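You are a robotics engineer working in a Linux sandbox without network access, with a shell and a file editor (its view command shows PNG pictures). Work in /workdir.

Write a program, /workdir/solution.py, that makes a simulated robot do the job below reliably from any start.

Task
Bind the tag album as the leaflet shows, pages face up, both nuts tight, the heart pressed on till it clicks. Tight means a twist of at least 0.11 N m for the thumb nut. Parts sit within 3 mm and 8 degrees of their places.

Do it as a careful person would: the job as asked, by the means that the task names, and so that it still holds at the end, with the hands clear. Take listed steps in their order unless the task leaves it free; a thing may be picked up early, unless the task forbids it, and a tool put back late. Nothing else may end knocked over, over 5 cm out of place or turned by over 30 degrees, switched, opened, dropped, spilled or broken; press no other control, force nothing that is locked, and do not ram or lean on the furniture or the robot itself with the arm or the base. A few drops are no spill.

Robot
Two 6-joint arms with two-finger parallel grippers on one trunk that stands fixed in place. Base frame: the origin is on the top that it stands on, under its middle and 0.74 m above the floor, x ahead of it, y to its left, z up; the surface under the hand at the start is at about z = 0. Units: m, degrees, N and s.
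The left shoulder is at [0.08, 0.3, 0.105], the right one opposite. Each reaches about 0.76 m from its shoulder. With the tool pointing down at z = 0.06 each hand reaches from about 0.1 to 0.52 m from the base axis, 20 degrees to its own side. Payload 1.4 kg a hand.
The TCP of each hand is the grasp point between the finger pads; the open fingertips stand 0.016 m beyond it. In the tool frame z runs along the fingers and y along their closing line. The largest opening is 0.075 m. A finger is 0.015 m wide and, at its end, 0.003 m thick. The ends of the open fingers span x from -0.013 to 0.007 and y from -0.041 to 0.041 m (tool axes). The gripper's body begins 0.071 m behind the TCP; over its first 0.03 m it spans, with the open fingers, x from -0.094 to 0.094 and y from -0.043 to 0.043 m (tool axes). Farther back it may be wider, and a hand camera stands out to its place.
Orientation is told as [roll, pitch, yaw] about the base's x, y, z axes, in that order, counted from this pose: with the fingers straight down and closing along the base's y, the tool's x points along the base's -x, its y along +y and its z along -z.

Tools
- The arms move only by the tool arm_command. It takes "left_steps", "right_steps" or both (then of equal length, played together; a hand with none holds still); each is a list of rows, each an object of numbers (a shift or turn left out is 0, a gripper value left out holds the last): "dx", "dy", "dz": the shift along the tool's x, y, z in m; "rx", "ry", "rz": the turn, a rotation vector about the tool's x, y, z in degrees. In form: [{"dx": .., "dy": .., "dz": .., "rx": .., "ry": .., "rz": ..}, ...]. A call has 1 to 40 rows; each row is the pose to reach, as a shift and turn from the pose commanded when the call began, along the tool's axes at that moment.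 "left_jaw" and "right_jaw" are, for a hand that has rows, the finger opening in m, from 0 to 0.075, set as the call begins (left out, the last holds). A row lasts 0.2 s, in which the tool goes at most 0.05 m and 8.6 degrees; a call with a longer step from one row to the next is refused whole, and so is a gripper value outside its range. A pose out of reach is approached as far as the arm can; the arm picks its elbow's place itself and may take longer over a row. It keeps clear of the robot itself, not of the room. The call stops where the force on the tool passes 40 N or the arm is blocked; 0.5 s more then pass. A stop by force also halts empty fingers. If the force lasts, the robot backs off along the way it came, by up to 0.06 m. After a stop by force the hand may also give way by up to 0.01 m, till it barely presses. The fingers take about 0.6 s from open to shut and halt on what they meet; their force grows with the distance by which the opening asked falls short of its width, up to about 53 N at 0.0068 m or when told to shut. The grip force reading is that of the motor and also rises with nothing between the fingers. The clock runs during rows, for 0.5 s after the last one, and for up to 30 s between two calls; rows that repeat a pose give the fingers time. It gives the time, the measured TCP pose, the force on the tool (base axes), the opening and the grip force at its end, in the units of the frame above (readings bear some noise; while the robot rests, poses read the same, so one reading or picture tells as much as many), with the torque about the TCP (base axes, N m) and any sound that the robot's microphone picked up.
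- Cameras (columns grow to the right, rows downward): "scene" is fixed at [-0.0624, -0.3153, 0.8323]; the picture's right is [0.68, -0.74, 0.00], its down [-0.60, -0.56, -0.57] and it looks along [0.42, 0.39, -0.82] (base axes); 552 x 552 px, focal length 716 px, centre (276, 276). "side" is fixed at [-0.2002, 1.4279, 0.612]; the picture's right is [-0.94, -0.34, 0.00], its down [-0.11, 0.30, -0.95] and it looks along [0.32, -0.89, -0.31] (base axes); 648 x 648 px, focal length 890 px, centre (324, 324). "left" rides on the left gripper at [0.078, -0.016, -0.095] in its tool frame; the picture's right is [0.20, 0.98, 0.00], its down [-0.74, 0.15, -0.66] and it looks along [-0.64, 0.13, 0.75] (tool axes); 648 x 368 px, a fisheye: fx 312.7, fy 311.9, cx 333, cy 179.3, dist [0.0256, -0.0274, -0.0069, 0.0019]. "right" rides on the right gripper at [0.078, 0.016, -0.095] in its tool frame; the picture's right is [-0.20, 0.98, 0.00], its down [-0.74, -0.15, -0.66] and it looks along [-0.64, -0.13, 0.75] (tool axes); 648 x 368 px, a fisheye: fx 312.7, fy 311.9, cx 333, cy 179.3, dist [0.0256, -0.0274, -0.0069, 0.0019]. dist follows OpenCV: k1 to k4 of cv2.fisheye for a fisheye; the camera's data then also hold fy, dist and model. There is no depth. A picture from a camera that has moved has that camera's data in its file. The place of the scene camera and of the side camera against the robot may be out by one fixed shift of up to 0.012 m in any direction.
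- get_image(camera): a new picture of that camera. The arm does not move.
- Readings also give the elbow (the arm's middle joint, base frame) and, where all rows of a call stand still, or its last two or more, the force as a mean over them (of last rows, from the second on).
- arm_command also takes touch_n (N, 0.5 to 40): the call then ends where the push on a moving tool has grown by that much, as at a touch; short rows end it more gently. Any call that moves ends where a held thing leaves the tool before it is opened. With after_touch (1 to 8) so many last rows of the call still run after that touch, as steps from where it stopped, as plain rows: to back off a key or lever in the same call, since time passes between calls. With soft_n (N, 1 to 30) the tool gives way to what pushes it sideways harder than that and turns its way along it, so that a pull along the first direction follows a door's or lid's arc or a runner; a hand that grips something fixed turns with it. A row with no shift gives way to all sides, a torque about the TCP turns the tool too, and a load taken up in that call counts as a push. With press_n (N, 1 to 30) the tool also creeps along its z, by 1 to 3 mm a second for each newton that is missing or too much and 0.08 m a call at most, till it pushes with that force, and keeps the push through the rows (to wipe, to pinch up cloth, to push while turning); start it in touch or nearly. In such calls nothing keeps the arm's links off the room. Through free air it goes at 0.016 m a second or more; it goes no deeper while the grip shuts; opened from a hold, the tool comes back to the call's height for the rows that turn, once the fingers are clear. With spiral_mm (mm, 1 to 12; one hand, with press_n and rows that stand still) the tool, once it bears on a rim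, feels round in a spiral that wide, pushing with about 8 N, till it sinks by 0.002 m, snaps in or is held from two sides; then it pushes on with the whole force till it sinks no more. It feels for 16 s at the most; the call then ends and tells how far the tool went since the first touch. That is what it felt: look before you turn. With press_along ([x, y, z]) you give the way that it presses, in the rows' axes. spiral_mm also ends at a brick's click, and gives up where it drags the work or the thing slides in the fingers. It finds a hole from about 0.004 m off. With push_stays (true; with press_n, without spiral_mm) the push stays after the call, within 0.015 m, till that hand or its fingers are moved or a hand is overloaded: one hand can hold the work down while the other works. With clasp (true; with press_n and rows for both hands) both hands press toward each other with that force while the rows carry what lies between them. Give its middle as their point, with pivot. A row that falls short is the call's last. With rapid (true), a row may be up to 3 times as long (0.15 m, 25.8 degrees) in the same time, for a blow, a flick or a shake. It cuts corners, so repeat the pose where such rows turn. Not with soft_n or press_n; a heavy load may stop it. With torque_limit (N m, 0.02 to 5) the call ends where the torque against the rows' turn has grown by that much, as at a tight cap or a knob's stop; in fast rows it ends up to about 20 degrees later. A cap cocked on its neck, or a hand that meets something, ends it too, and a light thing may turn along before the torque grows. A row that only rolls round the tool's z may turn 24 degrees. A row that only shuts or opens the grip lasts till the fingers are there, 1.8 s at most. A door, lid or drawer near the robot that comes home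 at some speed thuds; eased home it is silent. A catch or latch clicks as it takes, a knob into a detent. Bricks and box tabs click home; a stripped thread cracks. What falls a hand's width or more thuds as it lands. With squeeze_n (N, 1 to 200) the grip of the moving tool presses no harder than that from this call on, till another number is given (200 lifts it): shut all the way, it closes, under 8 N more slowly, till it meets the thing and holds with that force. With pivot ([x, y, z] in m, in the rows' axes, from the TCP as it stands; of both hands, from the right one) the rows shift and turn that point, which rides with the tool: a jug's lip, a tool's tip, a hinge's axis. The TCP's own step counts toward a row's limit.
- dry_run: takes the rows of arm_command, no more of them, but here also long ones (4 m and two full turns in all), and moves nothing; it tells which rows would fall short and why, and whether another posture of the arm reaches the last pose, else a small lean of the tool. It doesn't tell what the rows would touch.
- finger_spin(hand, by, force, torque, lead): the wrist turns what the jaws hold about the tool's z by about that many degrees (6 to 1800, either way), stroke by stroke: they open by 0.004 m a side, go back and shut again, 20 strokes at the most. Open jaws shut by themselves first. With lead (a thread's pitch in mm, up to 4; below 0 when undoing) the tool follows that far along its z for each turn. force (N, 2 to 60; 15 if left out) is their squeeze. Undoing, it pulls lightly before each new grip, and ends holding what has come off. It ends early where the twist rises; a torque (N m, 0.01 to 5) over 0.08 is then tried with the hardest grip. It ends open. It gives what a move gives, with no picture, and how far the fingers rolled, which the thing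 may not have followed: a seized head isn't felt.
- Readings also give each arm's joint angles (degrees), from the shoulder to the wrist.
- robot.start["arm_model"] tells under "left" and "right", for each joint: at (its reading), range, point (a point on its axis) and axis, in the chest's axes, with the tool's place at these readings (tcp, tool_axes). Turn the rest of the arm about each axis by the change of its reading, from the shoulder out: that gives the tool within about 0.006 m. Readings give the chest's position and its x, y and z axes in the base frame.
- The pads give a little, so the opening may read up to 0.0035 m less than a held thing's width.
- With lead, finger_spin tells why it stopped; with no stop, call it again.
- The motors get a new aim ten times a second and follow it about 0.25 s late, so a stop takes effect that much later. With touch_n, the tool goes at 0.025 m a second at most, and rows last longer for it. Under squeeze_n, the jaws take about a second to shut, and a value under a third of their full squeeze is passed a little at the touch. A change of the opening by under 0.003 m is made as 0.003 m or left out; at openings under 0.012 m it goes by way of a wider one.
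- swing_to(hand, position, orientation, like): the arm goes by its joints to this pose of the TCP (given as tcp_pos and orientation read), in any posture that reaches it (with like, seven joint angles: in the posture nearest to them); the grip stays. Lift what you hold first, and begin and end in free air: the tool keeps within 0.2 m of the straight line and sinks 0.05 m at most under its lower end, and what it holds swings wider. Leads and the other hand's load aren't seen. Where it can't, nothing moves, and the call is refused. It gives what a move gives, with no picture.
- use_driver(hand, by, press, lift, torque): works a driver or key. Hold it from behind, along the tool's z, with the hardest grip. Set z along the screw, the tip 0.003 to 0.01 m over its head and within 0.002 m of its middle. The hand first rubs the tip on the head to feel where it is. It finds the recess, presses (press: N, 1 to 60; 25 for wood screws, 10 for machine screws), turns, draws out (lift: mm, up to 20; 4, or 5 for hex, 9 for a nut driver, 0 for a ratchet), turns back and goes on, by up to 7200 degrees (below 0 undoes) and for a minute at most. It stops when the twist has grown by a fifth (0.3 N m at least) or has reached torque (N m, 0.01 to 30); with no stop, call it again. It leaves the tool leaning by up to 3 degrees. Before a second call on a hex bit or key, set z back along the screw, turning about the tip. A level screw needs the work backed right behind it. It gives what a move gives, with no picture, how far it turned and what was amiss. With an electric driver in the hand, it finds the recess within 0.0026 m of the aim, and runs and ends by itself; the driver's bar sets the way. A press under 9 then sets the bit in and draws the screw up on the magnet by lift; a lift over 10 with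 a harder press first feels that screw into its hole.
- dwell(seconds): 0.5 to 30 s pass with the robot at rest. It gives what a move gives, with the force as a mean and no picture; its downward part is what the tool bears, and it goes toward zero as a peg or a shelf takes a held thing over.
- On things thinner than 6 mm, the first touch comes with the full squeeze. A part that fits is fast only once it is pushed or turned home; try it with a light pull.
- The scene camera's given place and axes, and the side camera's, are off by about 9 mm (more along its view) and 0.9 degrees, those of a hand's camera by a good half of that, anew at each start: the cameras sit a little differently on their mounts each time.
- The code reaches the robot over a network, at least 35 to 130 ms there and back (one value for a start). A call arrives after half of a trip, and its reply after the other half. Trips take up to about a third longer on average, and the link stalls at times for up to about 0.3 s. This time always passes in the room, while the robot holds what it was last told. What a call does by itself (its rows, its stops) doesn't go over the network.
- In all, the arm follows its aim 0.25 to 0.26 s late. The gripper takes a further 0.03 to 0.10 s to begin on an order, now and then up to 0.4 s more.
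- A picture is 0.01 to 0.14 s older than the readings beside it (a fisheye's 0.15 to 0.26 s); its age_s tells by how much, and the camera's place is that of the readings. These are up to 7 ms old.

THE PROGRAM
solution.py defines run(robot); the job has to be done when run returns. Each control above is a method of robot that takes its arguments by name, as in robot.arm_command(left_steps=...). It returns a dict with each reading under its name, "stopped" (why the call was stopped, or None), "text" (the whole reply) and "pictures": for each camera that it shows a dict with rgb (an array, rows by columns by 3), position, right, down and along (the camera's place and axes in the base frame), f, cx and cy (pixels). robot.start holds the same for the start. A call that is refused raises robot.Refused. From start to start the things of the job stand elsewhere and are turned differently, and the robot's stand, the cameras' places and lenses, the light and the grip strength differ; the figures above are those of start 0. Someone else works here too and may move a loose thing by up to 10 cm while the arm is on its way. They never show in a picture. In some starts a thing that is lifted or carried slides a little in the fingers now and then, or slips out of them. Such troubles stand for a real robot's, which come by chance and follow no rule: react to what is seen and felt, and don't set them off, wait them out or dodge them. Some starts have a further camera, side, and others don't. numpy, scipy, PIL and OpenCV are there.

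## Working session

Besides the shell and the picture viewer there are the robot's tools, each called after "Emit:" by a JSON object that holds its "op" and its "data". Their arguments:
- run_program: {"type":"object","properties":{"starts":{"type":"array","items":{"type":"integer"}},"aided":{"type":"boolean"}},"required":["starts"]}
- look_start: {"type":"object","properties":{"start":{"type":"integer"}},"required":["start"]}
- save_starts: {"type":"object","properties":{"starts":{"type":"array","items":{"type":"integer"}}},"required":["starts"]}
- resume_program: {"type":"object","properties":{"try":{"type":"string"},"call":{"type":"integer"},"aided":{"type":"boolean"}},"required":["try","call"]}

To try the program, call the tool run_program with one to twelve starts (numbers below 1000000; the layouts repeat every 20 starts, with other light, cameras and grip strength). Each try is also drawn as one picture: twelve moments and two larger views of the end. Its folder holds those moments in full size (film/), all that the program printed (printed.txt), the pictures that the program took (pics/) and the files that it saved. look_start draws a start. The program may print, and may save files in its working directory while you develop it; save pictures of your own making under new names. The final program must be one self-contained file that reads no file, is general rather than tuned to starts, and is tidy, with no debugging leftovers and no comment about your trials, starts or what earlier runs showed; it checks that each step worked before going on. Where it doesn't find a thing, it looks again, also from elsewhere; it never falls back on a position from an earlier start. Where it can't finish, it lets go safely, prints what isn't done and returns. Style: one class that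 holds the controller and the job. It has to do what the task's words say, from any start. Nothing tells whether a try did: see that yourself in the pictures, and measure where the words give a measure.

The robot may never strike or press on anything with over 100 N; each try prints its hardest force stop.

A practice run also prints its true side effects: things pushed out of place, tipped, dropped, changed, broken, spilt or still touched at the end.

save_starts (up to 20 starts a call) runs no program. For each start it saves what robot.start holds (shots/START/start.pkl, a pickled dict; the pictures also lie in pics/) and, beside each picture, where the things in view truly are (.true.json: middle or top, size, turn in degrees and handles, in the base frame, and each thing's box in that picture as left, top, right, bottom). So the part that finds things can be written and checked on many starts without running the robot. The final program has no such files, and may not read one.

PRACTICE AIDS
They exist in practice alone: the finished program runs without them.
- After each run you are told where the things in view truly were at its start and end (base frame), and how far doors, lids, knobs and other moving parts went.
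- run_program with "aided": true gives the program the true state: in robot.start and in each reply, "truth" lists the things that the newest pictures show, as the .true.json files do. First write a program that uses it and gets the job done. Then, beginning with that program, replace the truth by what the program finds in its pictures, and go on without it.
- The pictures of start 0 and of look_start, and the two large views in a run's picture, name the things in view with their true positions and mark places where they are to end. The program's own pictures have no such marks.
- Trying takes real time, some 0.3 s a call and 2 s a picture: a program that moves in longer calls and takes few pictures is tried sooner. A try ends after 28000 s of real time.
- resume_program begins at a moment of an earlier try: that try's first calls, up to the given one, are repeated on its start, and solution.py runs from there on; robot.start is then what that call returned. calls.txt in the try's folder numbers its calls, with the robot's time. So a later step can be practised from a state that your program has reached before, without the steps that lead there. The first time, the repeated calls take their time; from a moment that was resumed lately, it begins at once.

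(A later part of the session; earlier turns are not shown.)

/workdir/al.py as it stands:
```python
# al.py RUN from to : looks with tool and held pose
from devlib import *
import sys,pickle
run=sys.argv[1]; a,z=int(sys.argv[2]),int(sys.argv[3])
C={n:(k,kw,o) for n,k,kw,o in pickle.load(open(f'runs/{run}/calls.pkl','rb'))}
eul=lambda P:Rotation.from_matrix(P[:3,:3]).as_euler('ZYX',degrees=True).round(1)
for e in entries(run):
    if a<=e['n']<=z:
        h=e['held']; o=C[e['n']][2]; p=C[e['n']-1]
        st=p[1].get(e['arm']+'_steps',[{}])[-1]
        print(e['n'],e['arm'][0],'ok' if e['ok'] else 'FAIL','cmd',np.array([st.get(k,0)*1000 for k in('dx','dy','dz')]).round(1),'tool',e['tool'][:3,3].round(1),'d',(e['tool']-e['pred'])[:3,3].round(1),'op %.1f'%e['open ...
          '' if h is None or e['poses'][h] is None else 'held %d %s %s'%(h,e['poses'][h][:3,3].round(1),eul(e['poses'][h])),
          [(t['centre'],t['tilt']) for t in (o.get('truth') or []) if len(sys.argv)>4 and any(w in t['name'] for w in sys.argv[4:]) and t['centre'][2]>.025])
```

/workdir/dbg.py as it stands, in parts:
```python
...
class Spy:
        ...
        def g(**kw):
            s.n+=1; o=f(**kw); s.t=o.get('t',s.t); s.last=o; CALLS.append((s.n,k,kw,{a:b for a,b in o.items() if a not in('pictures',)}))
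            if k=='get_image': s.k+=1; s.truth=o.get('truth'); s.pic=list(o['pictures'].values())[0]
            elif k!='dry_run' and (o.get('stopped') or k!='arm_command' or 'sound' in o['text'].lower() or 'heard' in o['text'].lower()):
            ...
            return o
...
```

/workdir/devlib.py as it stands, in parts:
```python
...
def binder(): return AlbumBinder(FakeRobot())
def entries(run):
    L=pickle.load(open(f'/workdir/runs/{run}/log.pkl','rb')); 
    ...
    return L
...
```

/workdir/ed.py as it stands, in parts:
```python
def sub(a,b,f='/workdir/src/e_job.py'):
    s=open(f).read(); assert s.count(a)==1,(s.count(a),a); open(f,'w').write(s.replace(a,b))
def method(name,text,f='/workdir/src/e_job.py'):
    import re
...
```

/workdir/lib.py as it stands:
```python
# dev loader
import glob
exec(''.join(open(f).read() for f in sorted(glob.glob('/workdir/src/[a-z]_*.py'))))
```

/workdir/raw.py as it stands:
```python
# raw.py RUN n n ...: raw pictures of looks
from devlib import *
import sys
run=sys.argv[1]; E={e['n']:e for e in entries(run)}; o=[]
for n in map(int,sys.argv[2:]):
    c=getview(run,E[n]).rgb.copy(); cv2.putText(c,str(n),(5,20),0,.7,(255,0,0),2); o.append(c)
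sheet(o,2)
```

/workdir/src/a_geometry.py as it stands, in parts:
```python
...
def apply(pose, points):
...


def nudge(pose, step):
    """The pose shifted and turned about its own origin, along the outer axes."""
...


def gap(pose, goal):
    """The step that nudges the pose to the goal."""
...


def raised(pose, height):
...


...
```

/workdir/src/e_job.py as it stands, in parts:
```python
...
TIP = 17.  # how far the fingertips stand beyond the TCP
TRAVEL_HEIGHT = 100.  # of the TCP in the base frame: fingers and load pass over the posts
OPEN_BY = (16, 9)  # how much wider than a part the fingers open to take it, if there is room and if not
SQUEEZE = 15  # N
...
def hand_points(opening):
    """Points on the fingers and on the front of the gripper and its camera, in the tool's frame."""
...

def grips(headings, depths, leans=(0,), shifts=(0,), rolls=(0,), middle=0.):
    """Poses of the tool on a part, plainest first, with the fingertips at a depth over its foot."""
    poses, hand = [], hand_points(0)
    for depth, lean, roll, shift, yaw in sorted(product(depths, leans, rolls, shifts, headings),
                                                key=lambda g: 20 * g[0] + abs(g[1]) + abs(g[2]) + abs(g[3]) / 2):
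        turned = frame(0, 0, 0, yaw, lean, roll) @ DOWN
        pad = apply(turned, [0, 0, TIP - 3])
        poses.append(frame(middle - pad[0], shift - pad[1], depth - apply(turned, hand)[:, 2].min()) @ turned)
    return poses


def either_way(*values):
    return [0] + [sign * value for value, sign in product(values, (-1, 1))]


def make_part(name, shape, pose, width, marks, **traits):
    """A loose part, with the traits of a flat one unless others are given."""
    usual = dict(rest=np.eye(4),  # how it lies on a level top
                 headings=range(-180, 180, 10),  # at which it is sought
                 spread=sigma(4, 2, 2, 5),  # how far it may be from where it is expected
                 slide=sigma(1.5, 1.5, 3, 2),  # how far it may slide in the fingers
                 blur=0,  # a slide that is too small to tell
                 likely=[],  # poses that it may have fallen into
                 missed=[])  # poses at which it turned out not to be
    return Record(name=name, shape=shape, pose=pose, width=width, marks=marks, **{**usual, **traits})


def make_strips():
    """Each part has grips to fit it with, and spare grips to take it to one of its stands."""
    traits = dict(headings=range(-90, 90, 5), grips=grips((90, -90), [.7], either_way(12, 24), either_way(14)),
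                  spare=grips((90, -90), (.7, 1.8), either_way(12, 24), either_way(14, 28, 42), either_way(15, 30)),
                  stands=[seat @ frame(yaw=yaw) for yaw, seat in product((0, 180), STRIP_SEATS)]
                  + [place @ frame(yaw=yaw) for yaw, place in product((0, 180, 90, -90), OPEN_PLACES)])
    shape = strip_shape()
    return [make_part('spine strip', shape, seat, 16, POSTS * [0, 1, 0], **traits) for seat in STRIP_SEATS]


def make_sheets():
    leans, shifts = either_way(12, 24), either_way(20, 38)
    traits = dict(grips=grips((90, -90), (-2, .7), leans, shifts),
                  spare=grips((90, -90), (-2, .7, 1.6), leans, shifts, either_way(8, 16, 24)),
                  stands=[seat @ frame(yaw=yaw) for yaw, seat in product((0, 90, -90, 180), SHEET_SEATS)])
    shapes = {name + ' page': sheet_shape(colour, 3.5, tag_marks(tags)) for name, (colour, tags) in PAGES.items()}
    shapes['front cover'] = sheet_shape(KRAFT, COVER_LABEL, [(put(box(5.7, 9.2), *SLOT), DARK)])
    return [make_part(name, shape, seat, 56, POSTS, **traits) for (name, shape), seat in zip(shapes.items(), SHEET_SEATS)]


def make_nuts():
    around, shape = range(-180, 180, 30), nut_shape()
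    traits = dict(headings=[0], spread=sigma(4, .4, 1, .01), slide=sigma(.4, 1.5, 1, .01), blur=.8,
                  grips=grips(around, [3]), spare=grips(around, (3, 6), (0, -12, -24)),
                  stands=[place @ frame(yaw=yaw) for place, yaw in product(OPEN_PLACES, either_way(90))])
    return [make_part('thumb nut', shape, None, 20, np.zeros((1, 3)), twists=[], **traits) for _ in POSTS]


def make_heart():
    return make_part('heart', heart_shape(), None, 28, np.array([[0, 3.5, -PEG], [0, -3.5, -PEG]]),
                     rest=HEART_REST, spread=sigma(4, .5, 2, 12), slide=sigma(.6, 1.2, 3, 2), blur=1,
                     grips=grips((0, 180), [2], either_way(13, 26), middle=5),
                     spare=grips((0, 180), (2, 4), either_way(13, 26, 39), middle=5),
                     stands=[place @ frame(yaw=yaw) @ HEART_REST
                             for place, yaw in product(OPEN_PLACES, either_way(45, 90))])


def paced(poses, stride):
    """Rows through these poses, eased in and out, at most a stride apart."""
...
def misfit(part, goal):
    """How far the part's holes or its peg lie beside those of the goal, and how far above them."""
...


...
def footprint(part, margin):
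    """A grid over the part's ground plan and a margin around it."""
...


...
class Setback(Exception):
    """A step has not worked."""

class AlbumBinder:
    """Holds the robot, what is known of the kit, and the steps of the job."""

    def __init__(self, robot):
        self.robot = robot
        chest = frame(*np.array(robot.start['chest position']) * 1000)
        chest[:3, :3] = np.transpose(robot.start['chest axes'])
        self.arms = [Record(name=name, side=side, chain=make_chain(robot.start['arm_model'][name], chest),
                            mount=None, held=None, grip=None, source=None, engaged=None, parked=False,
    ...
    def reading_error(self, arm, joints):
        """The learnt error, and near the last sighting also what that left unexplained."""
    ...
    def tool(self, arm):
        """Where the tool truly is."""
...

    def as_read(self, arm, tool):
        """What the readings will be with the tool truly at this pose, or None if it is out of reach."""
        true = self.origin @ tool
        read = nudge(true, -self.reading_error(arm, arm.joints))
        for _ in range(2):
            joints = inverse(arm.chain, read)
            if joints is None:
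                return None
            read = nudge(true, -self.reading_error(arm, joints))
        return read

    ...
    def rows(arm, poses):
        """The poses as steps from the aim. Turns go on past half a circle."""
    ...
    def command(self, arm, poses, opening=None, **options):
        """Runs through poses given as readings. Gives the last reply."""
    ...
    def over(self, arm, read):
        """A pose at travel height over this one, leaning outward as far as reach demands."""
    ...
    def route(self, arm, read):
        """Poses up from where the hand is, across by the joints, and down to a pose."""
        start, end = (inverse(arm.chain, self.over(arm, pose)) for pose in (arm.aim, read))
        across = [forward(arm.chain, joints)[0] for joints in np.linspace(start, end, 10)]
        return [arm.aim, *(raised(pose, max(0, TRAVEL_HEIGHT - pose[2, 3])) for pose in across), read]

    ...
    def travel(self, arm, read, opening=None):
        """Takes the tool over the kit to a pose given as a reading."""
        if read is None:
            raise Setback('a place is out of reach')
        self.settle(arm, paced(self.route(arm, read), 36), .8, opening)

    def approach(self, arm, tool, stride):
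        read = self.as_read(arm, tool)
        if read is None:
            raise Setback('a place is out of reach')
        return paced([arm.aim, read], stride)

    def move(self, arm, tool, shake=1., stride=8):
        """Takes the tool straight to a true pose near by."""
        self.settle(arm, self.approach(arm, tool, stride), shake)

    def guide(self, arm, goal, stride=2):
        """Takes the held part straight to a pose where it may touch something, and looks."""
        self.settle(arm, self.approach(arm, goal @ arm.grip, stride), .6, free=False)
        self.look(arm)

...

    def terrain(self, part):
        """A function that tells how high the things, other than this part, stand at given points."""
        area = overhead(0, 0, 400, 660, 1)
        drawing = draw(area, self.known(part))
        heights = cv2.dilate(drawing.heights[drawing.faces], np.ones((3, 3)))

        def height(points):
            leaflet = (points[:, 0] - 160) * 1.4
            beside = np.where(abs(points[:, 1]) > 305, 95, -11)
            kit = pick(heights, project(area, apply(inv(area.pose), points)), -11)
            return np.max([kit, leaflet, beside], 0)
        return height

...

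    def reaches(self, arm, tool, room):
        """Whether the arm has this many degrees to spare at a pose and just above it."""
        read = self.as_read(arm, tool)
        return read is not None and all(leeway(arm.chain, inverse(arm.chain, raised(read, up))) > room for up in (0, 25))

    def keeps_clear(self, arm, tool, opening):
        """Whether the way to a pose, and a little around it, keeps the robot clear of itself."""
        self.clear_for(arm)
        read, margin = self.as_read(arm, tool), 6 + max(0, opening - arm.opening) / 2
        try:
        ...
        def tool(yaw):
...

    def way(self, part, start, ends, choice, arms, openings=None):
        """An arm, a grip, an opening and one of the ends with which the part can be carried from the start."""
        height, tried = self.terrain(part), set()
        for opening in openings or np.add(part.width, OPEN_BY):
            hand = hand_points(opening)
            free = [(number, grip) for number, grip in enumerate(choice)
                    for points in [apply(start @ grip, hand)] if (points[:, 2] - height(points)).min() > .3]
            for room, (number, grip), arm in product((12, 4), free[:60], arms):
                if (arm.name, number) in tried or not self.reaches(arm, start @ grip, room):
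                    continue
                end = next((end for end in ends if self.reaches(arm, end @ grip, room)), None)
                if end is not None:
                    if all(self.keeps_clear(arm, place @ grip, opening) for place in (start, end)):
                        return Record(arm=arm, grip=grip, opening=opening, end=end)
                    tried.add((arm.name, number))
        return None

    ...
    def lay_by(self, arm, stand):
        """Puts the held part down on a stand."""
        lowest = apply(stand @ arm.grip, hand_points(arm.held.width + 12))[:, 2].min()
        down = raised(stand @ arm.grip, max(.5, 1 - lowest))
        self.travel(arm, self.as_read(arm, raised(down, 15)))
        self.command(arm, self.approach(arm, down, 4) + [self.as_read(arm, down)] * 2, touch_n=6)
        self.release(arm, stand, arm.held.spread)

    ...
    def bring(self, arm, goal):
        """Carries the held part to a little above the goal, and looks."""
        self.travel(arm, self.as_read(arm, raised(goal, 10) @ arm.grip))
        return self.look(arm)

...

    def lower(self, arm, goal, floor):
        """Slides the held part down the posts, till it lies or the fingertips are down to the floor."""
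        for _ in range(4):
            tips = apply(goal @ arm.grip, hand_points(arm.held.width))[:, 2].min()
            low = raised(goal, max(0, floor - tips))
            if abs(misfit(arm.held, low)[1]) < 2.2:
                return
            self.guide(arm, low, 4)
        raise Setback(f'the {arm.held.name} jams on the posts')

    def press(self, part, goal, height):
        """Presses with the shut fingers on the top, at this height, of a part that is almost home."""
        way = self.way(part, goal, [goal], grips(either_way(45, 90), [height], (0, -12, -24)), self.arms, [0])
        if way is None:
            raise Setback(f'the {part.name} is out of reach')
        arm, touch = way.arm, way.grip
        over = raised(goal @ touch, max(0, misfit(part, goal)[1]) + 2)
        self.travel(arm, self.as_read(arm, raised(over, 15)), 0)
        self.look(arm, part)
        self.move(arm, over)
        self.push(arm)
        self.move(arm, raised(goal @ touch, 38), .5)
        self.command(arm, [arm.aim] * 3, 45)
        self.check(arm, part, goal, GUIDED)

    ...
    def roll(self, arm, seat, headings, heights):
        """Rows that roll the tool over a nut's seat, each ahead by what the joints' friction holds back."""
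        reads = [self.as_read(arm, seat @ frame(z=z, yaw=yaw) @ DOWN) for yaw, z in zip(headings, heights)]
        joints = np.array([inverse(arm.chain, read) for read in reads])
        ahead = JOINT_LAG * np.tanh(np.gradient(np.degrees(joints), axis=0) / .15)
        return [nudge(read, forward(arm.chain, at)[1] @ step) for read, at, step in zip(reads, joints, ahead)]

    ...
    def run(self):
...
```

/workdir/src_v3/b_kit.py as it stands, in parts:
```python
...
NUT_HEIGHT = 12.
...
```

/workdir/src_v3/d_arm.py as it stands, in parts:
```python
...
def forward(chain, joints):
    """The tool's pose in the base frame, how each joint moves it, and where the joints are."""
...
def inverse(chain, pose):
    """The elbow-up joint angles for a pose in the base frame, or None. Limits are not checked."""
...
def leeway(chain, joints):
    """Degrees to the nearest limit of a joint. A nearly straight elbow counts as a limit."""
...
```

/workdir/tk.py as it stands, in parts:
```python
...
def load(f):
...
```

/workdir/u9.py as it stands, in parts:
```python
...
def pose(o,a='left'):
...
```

View /workdir/v/b.png

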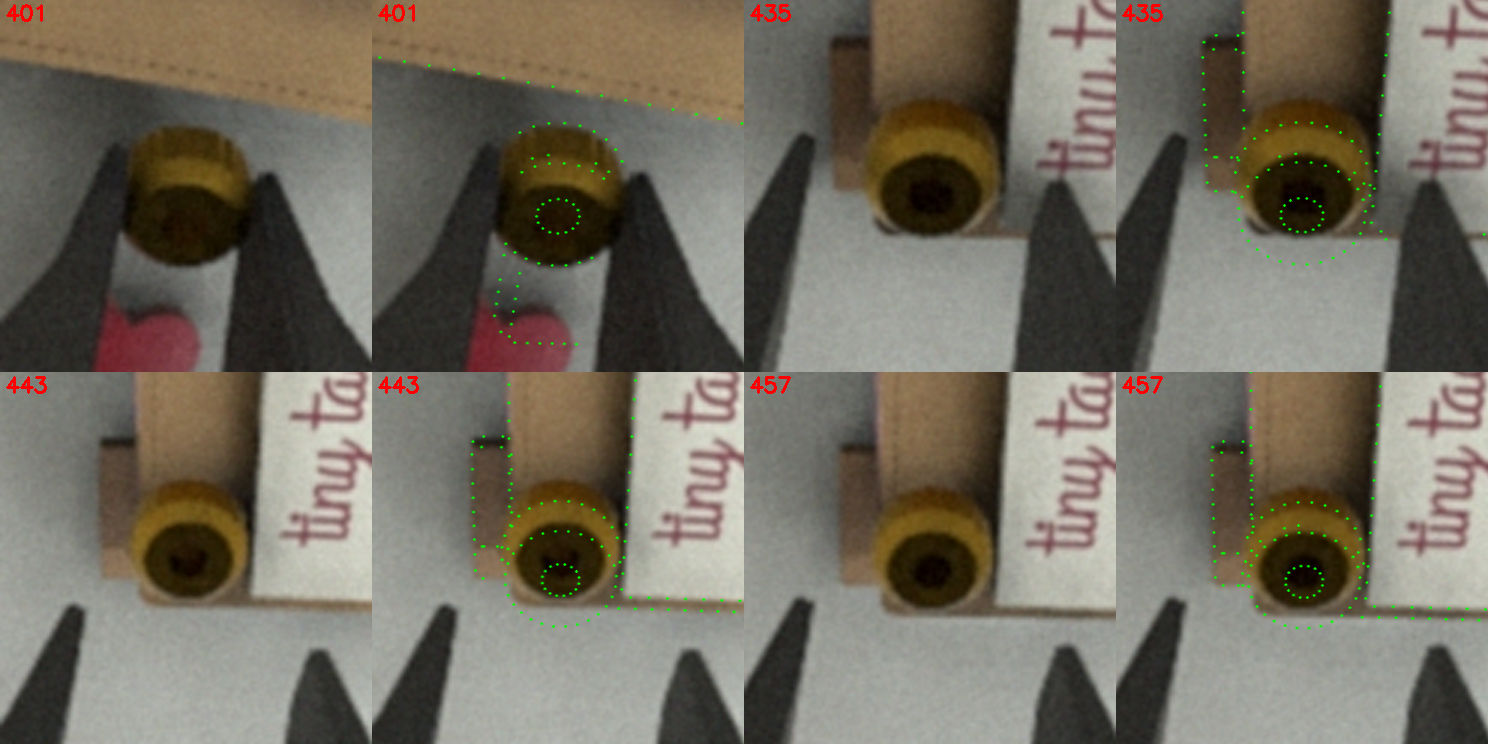

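View /workdir/v/a.png

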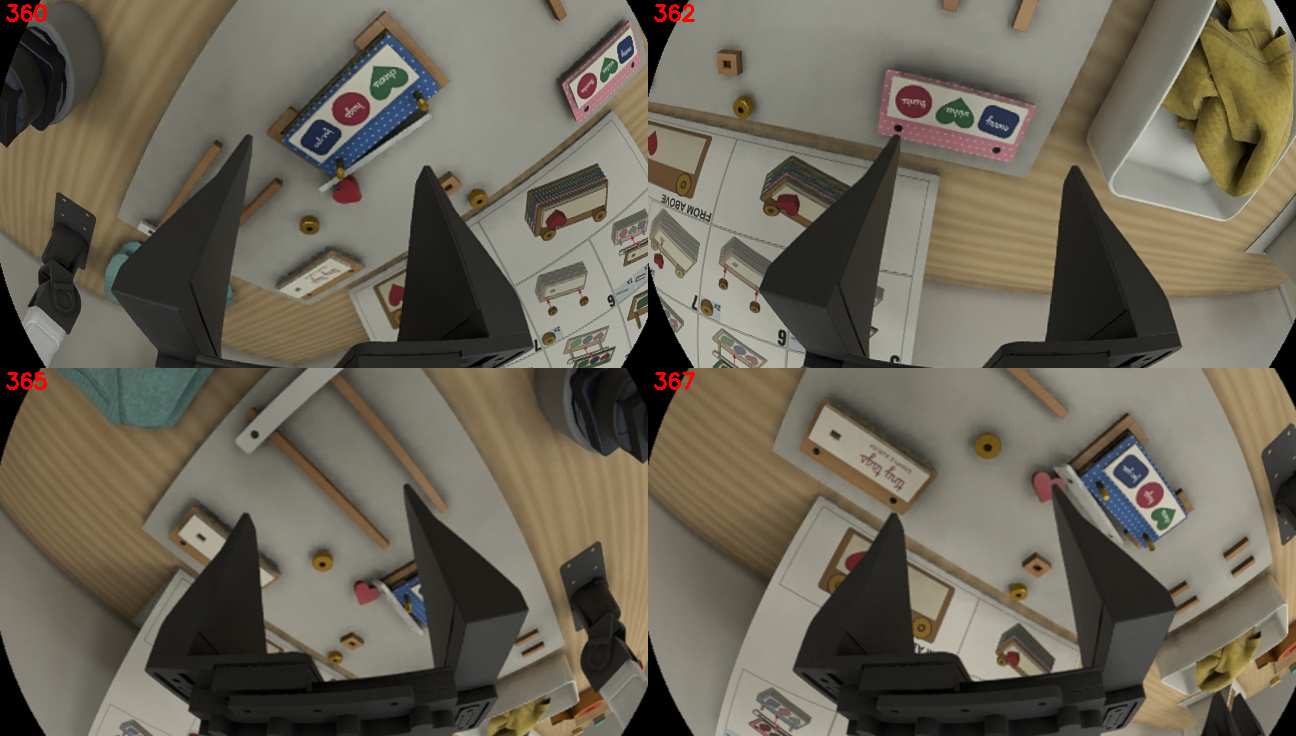

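```bash
cd /workdir; sed -n 112,124p runs/037_start9/calls.txt | cut -c1-160; python al.py 037_start9 84 108 page | cut -c1-200; grep -n "119 arm" runs/037_start9/printed.txt | cut -c1-50;  python - <<'P'
import pickle,numpy as np
C=pickle.load(open('/workdir/runs/037_start9/calls.pkl','rb'))
for n,k,kw,o in C:
    if 110<n<122 and k=='arm_command': print(n,len(kw.get('left_steps',[])),{a:b for a,b in kw.items() if 'steps' not in a},o['stopped'] and o['stopped'][:40],o['left_tcp_pos'],o['left_gripper_width'])
P
```

```text
112 301.5 s arm_command
113 301.6 s get_image
114 306.3 s arm_command
115 306.4 s get_image
116 309.7 s arm_command
117 313.9 s arm_command
118 313.9 s get_image
119 317.9 s arm_command
120 322.8 s arm_command
121 322.9 s get_image
122 329.3 s dry_run
123 329.4 s dry_run
124 334.8 s arm_command
84 l ok cmd [ 0.4  0.4 25.3] tool [  3.6 179.8  22.9] d [ 0.1 -0.1  0.1] op 71.7  []
87 l ok cmd [ -0.5  -0.1 -21.8] tool [  4.3 179.5  44.4] d [ 0.5 -0.1  0. ] op 55.6 held 9 [  4.7 199.6  30.1] [-1.3  0.4 -0.1] [([0.277, 0.32, 0.044], 0)]
89 l ok cmd [-201.2  -41.   -14.7] tool [-34.1 -20.3  63.7] d [-0.1 -0.4  0.3] op 55.6 held 9 [-34.3  -0.1  48.3] [ 0.4  0.  -2.6] [([0.238, 0.12, 0.061], 3)]
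91 l ok cmd [-0.1 -0.4 10. ] tool [-35.  -21.5  54.3] d [ 0.  -0.3  0.1] op 55.6 held 9 [-34.9  -0.8  39.7] [-0.1  0.  -0.2] [([0.237, 0.12, 0.053], 0)]
93 l ok cmd [ 0.5 -0.   0.1] tool [-34.6 -21.2  54.2] d [ 0.1  0.2 -0. ] op 55.6 held 9 [-34.5  -0.4  39.7] [ 0.  -0.2 -0. ] [([0.238, 0.12, 0.053], 0)]
95 l ok cmd [-0.1 -0.1  7.2] tool [-35.7 -21.2  46.9] d [-0.4 -0.6 -0.4] op 55.6 held 9 [-35.8  -0.4  32.4] [ 0.3 -0.   0. ] [([0.237, 0.12, 0.046], 0)]
97 l ok cmd [0.4 0.6 7.6] tool [-35.5 -20.3  39.4] d [-0.3  0.   0. ] op 55.6 held 9 [-35.3   0.5  25. ] [-0.3  0.   0.2] [([0.237, 0.121, 0.038], 0)]
99 l ok cmd [-0.6  0.6 17.7] tool [-35.4 -20.1  22.6] d [-0.2  1.1 -0.1] op 55.6 held 9 [-35.2   0.7   8.7] [-0.2 -0.3  1.3] []
101 l ok cmd [-0.8  0.3 -0.1] tool [-34.9 -19.5  22.6] d [ 0.  -0.   0.1] op 55.6 held 9 [-34.8   1.1   8.9] [-0.1 -0.   1.4] []
103 l ok cmd [ 0.1 -0.   0.2] tool [-34.6 -19.3  22.4] d [ 0.1  0.1 -0.1] op 55.6 held 9 [-34.6   1.1   8.9] [ 0.2 -0.   1.4] []
105 l ok cmd [ 0.  -0.1 -0.1] tool [-34.6 -18.9  22.4] d [-0.2  0.   0.2] op 55.6 held 9 [-34.4   1.2   8.9] [-0.1 -0.4  1.3] []
108 l ok cmd [ -0.2  -0.2 -36.2] tool [-34.9 -18.9  57.7] d [0.4 0.2 0. ] op 67.6  []
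20:   [119 arm_command] stopped in row 13 (left ha
112 34 {'left_jaw': np.float64(0.032)} None [0.2038, -0.0428, 0.0655] 0.0316
114 18 {} None [0.2037, -0.0435, 0.0405] 0.0316
116 6 {'squeeze_n': 15, 'left_jaw': 0.0} None [0.2035, -0.0437, 0.0403] 0.0154
117 18 {} None [0.2043, -0.0431, 0.0623] 0.0154
119 18 {} stopped in row 13 (left hand): the held  [0.2305, 0.0662, 0.103] 0.0
121 21 {'left_jaw': 0.075} None [0.2848, 0.2198, 0.1342] 0.0748
```

```bash
cd /workdir; python - <<'P'
from ed import *
f='/workdir/src/e_job.py'
method('as_read','''
    def as_read(self, arm, tool):
        """What the readings will be with the tool truly at this pose."""
        true = self.origin @ tool
        read = nudge(true, -self.reading_error(arm, arm.joints))
        for _ in range(2):
            read = nudge(true, -self.reading_error(arm, posture(arm, read)))
        return read
''')
sub('''class AlbumBinder:''','''def posture(arm, read):
    joints = inverse(arm.chain, read)
    if joints is None:
        raise Setback('a place is out of reach')
    return joints


class AlbumBinder:''')
sub("start, end = (inverse(arm.chain, self.over(arm, pose)) for pose in (arm.aim, read))","start, end = (posture(arm, self.over(arm, pose)) for pose in (arm.aim, read))")
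sub('''        if read is None:
            raise Setback('a place is out of reach')
        self.settle(arm, paced(self.route(arm, read), 36), .8, opening)
''','''        self.settle(arm, paced(self.route(arm, read), 36), .8, opening)

    def carry(self, arm, tool):
        """Takes the tool to a true pose, with its load a finger's width over whatever lies on the way."""
        read, height = self.as_read(arm, tool), self.terrain(arm.held, 12)
        load = np.vstack([hand_points(arm.held.width), apply(inv(arm.grip), footprint(arm.held, 0))])
        poses, needs = [], []
        for joints in np.linspace(posture(arm, arm.aim), posture(arm, read), 40):
            poses.append(forward(arm.chain, joints)[0])
            points = apply(inv(self.origin) @ nudge(poses[-1], self.reading_error(arm, joints)), load)
            needs.append(poses[-1][2, 3] + CLEARANCE + (np.maximum(height(points), NUT_HEIGHT) - points[:, 2]).max())
        places = np.array(poses)[:, :2, 3]
        levels = [np.max(needs - norm(places - place, axis=1)) for place in places]
        across = [raised(pose, level - pose[2, 3]) for pose, level in zip(poses, levels)]
        self.settle(arm, paced([arm.aim, *across, read], 20), .8)
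''')
method('approach','''
    def approach(self, arm, tool, stride):
        return paced([arm.aim, self.as_read(arm, tool)], stride)
''')
method('reaches','''
    def reaches(self, arm, tool, room):
        """Whether the arm has this many degrees to spare at a pose and just above it."""
        try:
            read = self.as_read(arm, tool)
            return all(leeway(arm.chain, posture(arm, raised(read, up))) > room for up in (0, 25))
        except Setback:
            return False
''')
sub("joints = np.array([inverse(arm.chain, read) for read in reads])","joints = np.array([posture(arm, read) for read in reads])")
sub('''    def terrain(self, part):
        """A function that tells how high the things, other than this part, stand at given points."""''','''    def terrain(self, part, margin=1):
        """A function that tells how high the things, other than this part, stand around given points."""''')
sub("np.ones((3, 3)))\n\n        def height","np.ones((2 * margin + 1,) * 2))\n\n        def height")
sub("TRAVEL_HEIGHT = 100.  # of the TCP in the base frame: fingers and load pass over the posts\n","TRAVEL_HEIGHT = 100.  # of an empty hand's TCP, in the base frame\nCLEARANCE = 13.  # under a load\n")
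sub("        self.travel(arm, self.as_read(arm, raised(down, 15)))\n","        self.carry(arm, raised(down, 15))\n")
sub("        self.travel(arm, self.as_read(arm, raised(goal, 10) @ arm.grip))\n","        self.carry(arm, raised(goal, 10) @ arm.grip)\n")
method('lower','''
    def lower(self, arm, goal, floor):
        """Slides the held part down the posts, till it lies or the fingertips are down to the floor."""
        for _ in range(3):
            tips = apply(goal @ arm.grip, hand_points(arm.held.width))[:, 2].min()
            low = raised(goal, max(0, floor - tips))
            if abs(misfit(arm.held, low)[1]) > 2.2:
                self.guide(arm, low, 4)
''')
method('way','''
    def way(self, part, start, ends, choice, arms, openings=None):
        """An arm, a grip, an opening and one of the ends with which the part can be carried from the start."""
        height, tried = self.terrain(part), set()
        for opening in openings or np.add(part.width, OPEN_BY):
            free = free_grips(part, start, choice, opening, height)
            for room, (number, grip), arm in product((12, 4), free[:80], arms):
                if (arm.name, number) in tried or not self.reaches(arm, start @ grip, room):
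                    continue
                end = next((end for end in ends if self.reaches(arm, end @ grip, room)), None)
                if end is not None:
                    if all(self.keeps_clear(arm, place @ grip, opening) for place in (start, end)):
                        return Record(arm=arm, grip=grip, opening=opening, end=end)
                    tried.add((arm.name, number))
        return None
''')
sub('''def either_way(*values):''','''def free_grips(part, start, choice, opening, height):
    """Those grips, numbered and deepest first, that still get a hold when raised clear of the things around."""
    hand, free = hand_points(opening), []
    for number, grip in enumerate(choice):
        points = apply(start @ grip, hand)
        rise = max(0, .6 + (height(points) - points[:, 2]).max())
        loss = rise + abs(grip[2, 1]) * part.width / 2
        if loss < part.play:
            free.append((round(loss), number, inv(start) @ raised(start, rise) @ grip))
    return [entry[1:] for entry in sorted(free)]


def either_way(*values):''')
sub("def grips(headings, depths, leans=(0,)","def grips(headings, depth, leans=(0,)")
sub('''    for depth, lean, roll, shift, yaw in sorted(product(depths, leans, rolls, shifts, headings),
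                                                key=lambda g: 20 * g[0] + abs(g[1]) + abs(g[2]) + abs(g[3]) / 2):
''','''    for lean, roll, shift, yaw in sorted(product(leans, rolls, shifts, headings), key=lambda g: np.abs(g) @ [2, 2, 1, 0]):
''')
sub("grips=grips((90, -90), [.7], either_way(12, 24), either_way(14)),","play=2, grips=grips((90, -90), .7, either_way(12, 24), either_way(14)),")
sub("spare=grips((90, -90), (.7, 1.8), either_way(12, 24), either_way(14, 28, 42), either_way(15, 30)),","spare=grips((90, -90), .7, either_way(12, 24), either_way(14, 28, 42), either_way(7, 13)),")
sub('''    leans, shifts = either_way(12, 24), either_way(20, 38)
    traits = dict(grips=grips((90, -90), (-2, .7), leans, shifts),
                  spare=grips((90, -90), (-2, .7, 1.6), leans, shifts, either_way(8, 16, 24)),
''','''    choice = grips((90, -90), -2, either_way(12, 24), either_way(20, 38))
    traits = dict(play=3.8, grips=choice, spare=choice,
''')
sub("grips=grips(around, [3]), spare=grips(around, (3, 6), (0, -12, -24)),","grips=grips(around, 3), spare=grips(around, 3, (0, -12, -24)),")
sub("grips=grips((0, 180), [2], either_way(13, 26), middle=5),","grips=grips((0, 180), 2, either_way(13, 26), middle=5),")
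sub("spare=grips((0, 180), (2, 4), either_way(13, 26, 39), middle=5),","spare=grips((0, 180), 2, either_way(13, 26, 39), middle=5),")
sub("grips(either_way(45, 90), [height], (0, -12, -24))","grips(either_way(45, 90), height, (0, -12, -24))")
sub("                 blur=0,  # a slide that is too small to tell\n","                 blur=0,  # a slide that is too small to tell\n                 play=3,  # how much higher than planned it may be gripped\n")
P
cat > ex13.py <<'P'
VERBOSE=False
import random as _rd
class Dropper(Dev):
    """practice: drop each part once on its way"""
    done=[]; armed=False
    def bring(self,arm,goal):
        if not any(p is arm.held for p in self.done): self.done.append(arm.held); self.armed=True
        return super().bring(arm,goal)
    def settle(self,arm,rows,*a,**k):
        if self.armed:
            self.armed=False; part=arm.held
            k=int(len(rows)*_rd.uniform(.25,1.0))
            if not self.command(arm,rows[:k])['stopped']:
                self.command(arm,(rows[k:k+2] or rows[-1:]),part.width+5); self.command(arm,[arm.aim]*3,0)
            print('DROP',self.robot.n,part.name,k,len(rows),self.tool(arm)[:3,3])
            raise Setback('dropped on purpose')
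        return super().settle(arm,rows,*a,**k)
Dev=Dropper
def main(b):
    _rd.seed(int(abs(b.arms[0].read[0,3]*100)))
    b.run()
P
./mk.sh ex13.py; python - <<'P'
from devlib import *
import time
b=binder()
for p in (b.strips[0],b.sheets[0],b.sheets[3]):
    t=time.time(); F=free_grips(p,p.pose,p.grips,p.width+16,b.terrain(p)); print(p.name,len(F),time.time()-t,[(n,g[:3,3].round(1)) for n,g in F[:8]])
P
```

```text
1595 solution.py
spine strip 30 0.02214670181274414 [(0, array([ 0. ,  0. , 17.7])), (1, array([ 0. ,  0. , 17.7])), (2, array([  0. , -14. ,  17.7])), (3, array([  0. , -14. ,  17.7])), (4, array([ 0. , 14. , 17.7])), (5, array([ 0. , 14. , 17.7])), (6, array([-0. , -2.9, 18.5])), (7, array([-0. ,  2.9, 18.5]))]
green page 36 0.022541046142578125 [(0, array([ 0.,  0., 15.])), (2, array([  0., -20.,  15.])), (3, array([  0., -20.,  15.])), (6, array([-0. , -2.9, 15.8])), (9, array([ 0. , -2.9, 14.9])), (10, array([  0., -38.,  15.])), (11, array([  0., -38.,  15.])), (14, array([ -0. , -22.9,  15.8]))]
front cover 37 0.02099132537841797 [(0, array([ 0.,  0., 15.])), (1, array([ 0.,  0., 15.])), (4, array([ 0., 20., 15.])), (5, array([ 0., 20., 15.])), (7, array([-0. ,  2.9, 15.8])), (8, array([ 0. ,  2.9, 14.9])), (12, array([ 0., 38., 15.])), (13, array([ 0., 38., 15.]))]
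```

Emit:
{"op": "run_program", "data": {"starts": [10,11], "aided": true}}

```text
start 10: the program ran to its end; ended at 245 s after 104 calls; force stops 0; side effects: none; picture: runs/038_start10/film.png
truly, at the start (base frame, m): spine strip middle [0.257, -0.095, 0.021], turned 0.0 degrees; album page middle [0.327, 0.22, 0.022], turned -90.0 degrees; spine strip middle [0.257, -0.141, 0.021], turned 0.0 degrees; album page middle [0.227, 0.22, 0.022], turned -90.0 degrees; spine strip middle [0.257, -0.187, 0.021], turned 0.0 degrees; album page middle [0.422, 0.22, 0.022], turned -90.0 degrees; spine strip middle [0.257, -0.233, 0.021], turned 0.0 degrees; album front cover middle [0.417, -0.175, 0.023], turned -90.0 degrees; thumb nut middle [0.463, 0.06, 0.017], turned -21.0 degrees; thumb nut middle [0.383, -0.026, 0.017], turned 140.0 degrees; heart brad middle [0.403, 0.083, 0.018], turned 135.0 degrees; folded teal t-shirt middle [0.282, -0.384, 0.03], turned -89.0 degrees; yellow t-shirt middle [0.314, 0.433, 0.037], its own corners (two of the hem, then the upper outer ends) [[0.328, 0.384, 0.005], [0.268, 0.402, 0.006], [0.227, 0.431, 0.005], [0.327, 0.468, 0.006]], the middle of its top edge [0.268, 0.415, 0.051], 18% lying open; folded teal t-shirt middle [0.288, -0.379, 0.01], turned -91.0 degrees; t-shirt basket middle [0.302, 0.43, 0.033], turned 0.0 degrees; album kit board middle [0.322, 0.02, 0.01], turned -90.0 degrees
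truly, at the end (base frame, m): spine strip middle [0.306, 0.021, 0.017], turned 90.0 degrees; album page middle [0.329, 0.092, 0.032], turned -85.0 degrees; spine strip middle [0.257, -0.141, 0.021], turned 0.0 degrees; album page middle [0.227, 0.22, 0.022], turned -90.0 degrees; spine strip middle [0.257, -0.187, 0.021], turned 0.0 degrees; album page middle [0.422, 0.22, 0.022], turned -90.0 degrees; spine strip middle [0.257, -0.233, 0.021], turned 0.0 degrees; album front cover middle [0.417, -0.175, 0.023], turned -90.0 degrees; thumb nut middle [0.463, 0.06, 0.017], turned -21.0 degrees; thumb nut middle [0.383, -0.026, 0.017], turned 140.0 degrees; heart brad middle [0.403, 0.083, 0.018], turned 135.0 degrees; folded teal t-shirt middle [0.282, -0.384, 0.03], turned -89.0 degrees; yellow t-shirt middle [0.314, 0.433, 0.037], its own corners (two of the hem, then the upper outer ends) [[0.328, 0.384, 0.005], [0.268, 0.402, 0.006], [0.227, 0.431, 0.005], [0.327, 0.468, 0.006]], the middle of its top edge [0.268, 0.415, 0.051], 18% lying open; t-shirt basket middle [0.302, 0.43, 0.033], turned 0.0 degrees; folded teal t-shirt middle [0.288, -0.379, 0.01], turned -91.0 degrees; red tape gun middle [0.111, 0.72, 0.029], turned 0.0 degrees
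  search 5 thumb nut (array([141.4 ,  39.62,   0.  ]), 0, 0)
  search 5 thumb nut None
  search 5 heart (array([81.9 , 63.7 ,  5.32]), -135, 0)
  search 7 thumb nut (array([ 61.43, -46.51,   0.  ]), 0, 0)
== spine strip call 12 t 46
TAKE 14 spine strip right 32 [ 0.   0.  17.7] [-90.   0.   0.] ()
DROP 24 spine strip 15 20 [-16.02  -8.78  65.91]
Setback: dropped on purpose [24].
  search 27 spine strip None
  search 29 spine strip None
  search 32 spine strip (array([-22.83, -21.29,   6.09]), -18, 10)
TAKE 34 spine strip right 32 [ 0.  -2.9 18.5] [ 90. -12.   0.] ()
Setback: the spine strip has shifted in the fingers [55].
== green page call 58 t 180
TAKE 61 green page left 72 [  0. -20.  15.] [-90.   0.   0.] ()
DROP 73 green page 11 18 [-15.43  14.49  65.54]
Setback: dropped on purpose [73].
  search 75 green page (array([ 4.79, 71.42, 19.38]), 5, 41)
Setback: the green page is out of reach [79].
Setback: the green page is out of reach [83].
Setback: the green page is out of reach [87].
Setback: the green page is out of reach [91].
Setback: the green page is out of reach [95].
Setback: the green page is out of reach [99].
Setback: the green page is out of reach [103].
Stopping: the green page could not be put in its place [103].
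Not in place: green page, spine strip, blue page, spine strip, pink page, spine strip, front cover, thumb nut, thumb nut, heart.
cpu 43.750878144 t 244.5

start 11: the program ran to its end; ended at 135 s after 143 calls; force stops 0; side effects: none; picture: runs/038_start11/film.png
truly, at the start (base frame, m): spine strip middle [0.307, 0.005, 0.021], turned 0.0 degrees; album page middle [0.377, 0.32, 0.022], turned -90.0 degrees; spine strip middle [0.307, -0.041, 0.021], turned 0.0 degrees; album page middle [0.277, 0.32, 0.022], turned -90.0 degrees; spine strip middle [0.307, -0.087, 0.021], turned 0.0 degrees; album page middle [0.472, 0.32, 0.022], turned -90.0 degrees; spine strip middle [0.307, -0.133, 0.021], turned 0.0 degrees; album front cover middle [0.467, -0.075, 0.023], turned -90.0 degrees; thumb nut middle [0.418, 0.219, 0.017], turned -30.0 degrees; thumb nut middle [0.506, 0.045, 0.017], turned -68.0 degrees; heart brad middle [0.406, -0.055, 0.018], turned -150.0 degrees; folded teal t-shirt middle [0.332, -0.284, 0.03], turned -89.0 degrees; folded teal t-shirt middle [0.338, -0.279, 0.01], turned -91.0 degrees; album kit board middle [0.372, 0.12, 0.01], turned -90.0 degrees; album back cover middle [0.337, 0.12, 0.029], turned -90.0 degrees; yellow t-shirt middle [0.364, 0.533, 0.037], its own corners (two of the hem, then the upper outer ends) [[0.378, 0.484, 0.005], [0.318, 0.502, 0.006], [0.277, 0.531, 0.005], [0.377, 0.568, 0.006]], the middle of its top edge [0.318, 0.515, 0.051], 18% lying open
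truly, at the end (base frame, m): spine strip middle [0.313, 0.042, 0.017], turned -24.0 degrees; album page middle [0.377, 0.32, 0.022], turned -90.0 degrees; spine strip middle [0.307, -0.041, 0.021], turned 0.0 degrees; album page middle [0.277, 0.32, 0.022], turned -90.0 degrees; spine strip middle [0.307, -0.087, 0.021], turned 0.0 degrees; album page middle [0.472, 0.32, 0.022], turned -90.0 degrees; spine strip middle [0.307, -0.133, 0.021], turned 0.0 degrees; album front cover middle [0.467, -0.075, 0.023], turned -90.0 degrees; thumb nut middle [0.418, 0.219, 0.017], turned -30.0 degrees; thumb nut middle [0.506, 0.045, 0.017], turned -68.0 degrees; heart brad middle [0.406, -0.055, 0.018], turned -150.0 degrees; folded teal t-shirt middle [0.332, -0.284, 0.03], turned -89.0 degrees; folded teal t-shirt middle [0.338, -0.279, 0.01], turned -91.0 degrees; yellow t-shirt middle [0.364, 0.533, 0.037], its own corners (two of the hem, then the upper outer ends) [[0.378, 0.484, 0.005], [0.318, 0.502, 0.006], [0.277, 0.531, 0.005], [0.377, 0.568, 0.006]], the middle of its top edge [0.318, 0.515, 0.051], 18% lying open; t-shirt basket middle [0.352, 0.53, 0.033], turned 0.0 degrees; album back cover middle [0.337, 0.12, 0.029], turned -90.0 degrees
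  search 5 thumb nut (array([46.56, 98.94,  0.  ]), 0, 0)
  search 5 thumb nut None
  search 5 heart (array([  30.2 , -172.86,    5.1 ]), 53, 3)
  search 7 thumb nut (array([134.02, -75.43,   0.  ]), 0, 0)
== spine strip call 12 t 47
TAKE 15 spine strip left 32 [ 0.   0.  17.7] [-90.   0.   0.] ()
   [25 arm_command] stopped in row 10 (left hand): the held thing left the tool; the commanded pose is now the measured one | left joints allow a turn about the tool's z of: [120.0, -110.0] / stopped in row 10 (left hand): the held thing left the tool; the commanded pose is now the measured one
DROP 25 spine strip 19 20 [-51.21 -55.56  56.12]
Setback: dropped on purpose [25].
  search 28 spine strip None
  search 30 spine strip (array([-59.98, -80.38,   2.76]), 65, 38)
Setback: the spine strip is out of reach [46].
Setback: the spine strip is out of reach [62].
Setback: the spine strip is out of reach [78].
Setback: the spine strip is out of reach [94].
Setback: the spine strip is out of reach [110].
Setback: the spine strip is out of reach [126].
Setback: the spine strip is out of reach [142].
Stopping: the spine strip could not be put in its place [142].
Not in place: spine strip, green page, spine strip, blue page, spine strip, pink page, spine strip, front cover, thumb nut, thumb nut, heart.
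cpu 37.450298638 t 135.3
```

```bash
cd /workdir; python raw.py 038_start10 27 32 55 75; cp v/a.png v/b.png; python raw.py 038_start11 28 30; python al.py 038_start10 34 58 strip | cut -c1-190
```

```text
36 r ok cmd [ 5.7 93.7 72.8] tool [-20.  -26.   49.5] d [ 0.3 -2.1 -0.1] op 32.8  []
38 r ok cmd [ 1.4 -3.4 24.6] tool [-20.1 -24.   24.1] d [0.1 0.  0.2] op 32.8  []
41 r ok cmd [ -2.7   4.  -21.2] tool [-20.8 -24.4  46.3] d [-0.3 -0.1  0.2] op 15.2 held 5 [-23.6 -21.8  28.6] [-18.4  10.5  -3.1] [([0.299, -0.002, 0.04], 169)]
43 r ok cmd [-24.6   5.4 -17.3] tool [-15.4  -2.8  66.8] d [-0.1  0.1 -0.2] op 15.2 held 5 [-15.7  -0.6  49. ] [-0.3 -0.4 -0.7] [([0.307, 0.02, 0.061], 180)]
45 r ok cmd [ 1.4 -0.1  9.6] tool [-16.1  -1.6  57. ] d [-0.5  0.6  0.1] op 15.2 held 5 [-16.6   0.7  39.4] [-0.   0.4  0.1] [([0.306, 0.021, 0.051], 180)]
47 r ok cmd [ 0.6 -0.5 -0.1] tool [-15.4  -2.6  57.9] d [ 0.4 -0.2  0.1] op 15.2 held 5 [-15.9  -0.3  40.3] [ 0.   0.4 -0. ] [([0.307, 0.02, 0.052], 180)]
49 r ok cmd [1.2 0.2 7.4] tool [-15.1  -2.9  51.3] d [ 0.2 -0.6 -0.1] op 15.2 held 5 [-15.5  -0.5  33.7] [-0.1  0.1  0.2] [([0.307, 0.02, 0.045], 180)]
51 r ok cmd [1.  0.2 7.9] tool [-15.2  -2.8  48.2] d [ 0.2 -0.3 -0. ] op 15.2 held 5 [-15.4  -0.4  30.5] [-0.1 -0.1 -0.4] [([0.307, 0.02, 0.042], 179)]
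53 r ok cmd [-1.7  0.7 -7.9] tool [-16.4  -3.2  49.4] d [-0.1 -0.1 -0.3] op 15.2 held 5 [-16.7  -0.8  31.5] [ 0.2  0.  -0.2] [([0.306, 0.02, 0.044], 180)]
55 r FAIL cmd [ 1.3 -0.   7.5] tool [-16.   -2.4  44.7] d [-0.3  0.4  0.3] op 15.2 held 5 [-16.2   0.1  26.8] [ 0.  -0.3  0.1] [([0.306, 0.021, 0.039], 179)]
58 r ok cmd [ -7.4  -0.2 -36.2] tool [-16.4  -2.3  78.4] d [-0.2 -0.1 -0.2] op 28.0  []
```

View /workdir/v/b.png

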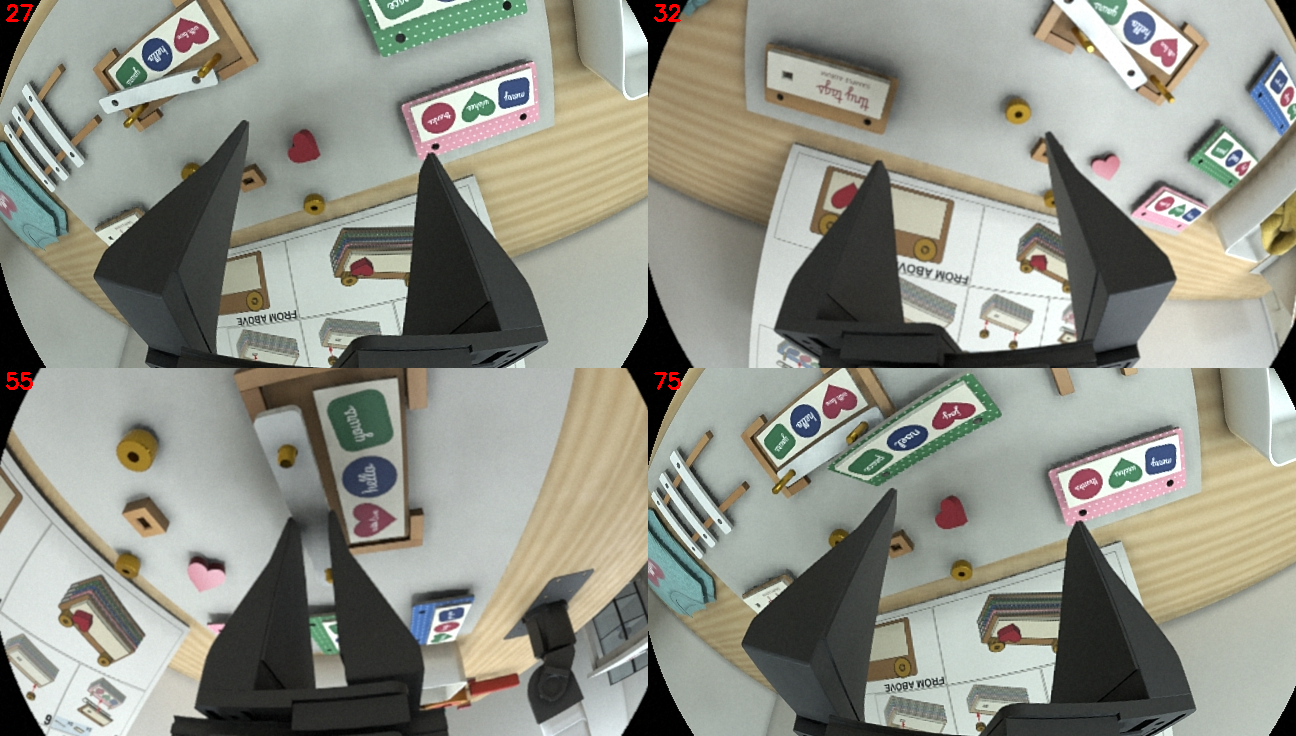

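View /workdir/v/a.png

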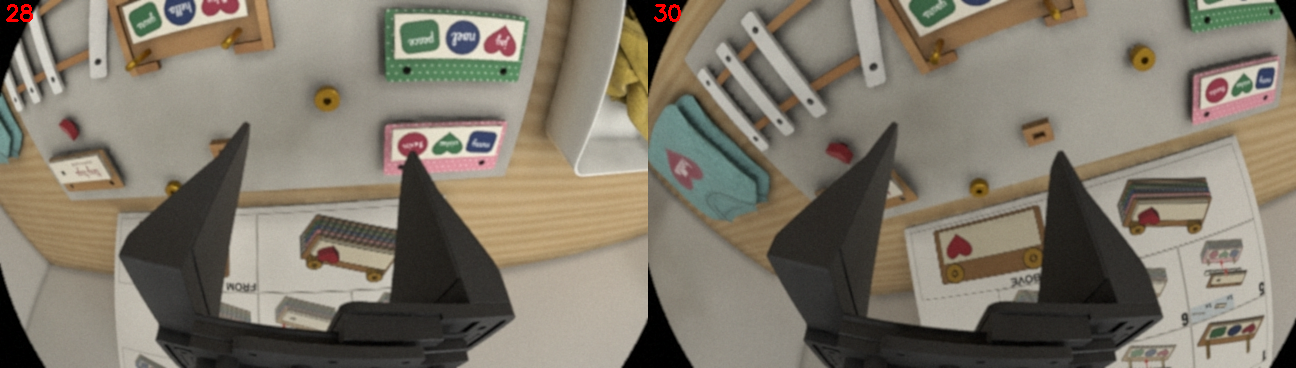

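```bash
cd /workdir; cat > slides.py <<'P'
# slides.py RUN...: changes of the grip between looks
from devlib import *
import sys
for run in sys.argv[1:]:
    L=entries(run); out=[]; n=0
    for a,b in zip(L,L[1:]):
        if a['held'] and a['held']==b['held'] and a['arm']==b['arm'] and a['ok'] and b['ok']:
            d=gap(inv(a['grip']),inv(b['grip'])); mv=norm(gap(a['tool'],b['tool'])[:3]); n+=mv>40
            if norm(d[:3])>1.8 or np.degrees(norm(d[3:]))>3: out.append('  %d part %d moved %.0f  d %s rot %s'%(b['n'],b['held'],mv,d[:3].round(1),np.degrees(d[3:]).round(1)))
    print(run,'carries',n); print('\n'.join(out[:8]))
P
python slides.py 031_start1 031_start4 031_start8 033_start6 036_start2 036_start3 036_start7 036_start15 037_start0 037_start9 038_start10
```

```text
031_start1 carries 11
  52 part 9 moved 21  d [-0.   0.  -3.5] rot [-0.1  7.6 -0. ]
  158 part 11 moved 3  d [ 0.1  0.  -1.8] rot [-3.5  0.3 -0.2]
  246 part 13 moved 143  d [-0. -0.  0.] rot [   0.4    0.4 -154.1]
  342 part 14 moved 92  d [ 0.  0. -0.] rot [   0.2   -0.2 -136.4]
031_start4 carries 11
  197 part 10 moved 15  d [ 0.1  0.  -2.8] rot [-0.  6.  0.]
  269 part 11 moved 11  d [-0.1  0.1 -2. ] rot [-1.7 -0.1  0. ]
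  353 part 13 moved 86  d [ 0. -0.  0.] rot [  -0.6   -0.  -132.1]
  460 part 14 moved 116  d [ 0. -0.  0.] rot [   4.7    5.8 -174.5]
031_start8 carries 10
  233 part 13 moved 118  d [-0. -0. -0.] rot [  -0.     0.4 -143.5]
  382 part 14 moved 69  d [-0.  0. -0.] rot [   1.8   -1.4 -151.1]
033_start6 carries 2

036_start2 carries 11
  120 part 10 moved 4  d [ 0.4 -0.1 -1. ] rot [ 0.7 -3.2  0.3]
  250 part 13 moved 119  d [-0.  0.  0.] rot [  -0.4   -0.3 -148.4]
  252 part 13 moved 11  d [ 0.4 -0.4 -1.2] rot [ 0.5 -3.3  0. ]
  342 part 14 moved 149  d [-0.  0.  0.] rot [   0.9   -0.4 -165.5]
036_start3 carries 0

036_start7 carries 11
  272 part 13 moved 152  d [-0.  0.  0.] rot [  0.    0.  -14.4]
  873 part 14 moved 107  d [ 0. -0. -0.] rot [   0.1   -0.  -140.2]
036_start15 carries 11
  328 part 13 moved 69  d [-0.  0. -0.] rot [   0.1    0.6 -145.5]
  676 part 14 moved 85  d [-0.  0.  0.] rot [  -0.4    0.4 -142.9]
037_start0 carries 7
  422 part 13 moved 88  d [0. 0. 0.] rot [   0.1    0.5 -160.5]
037_start9 carries 3

038_start10 carries 0
```

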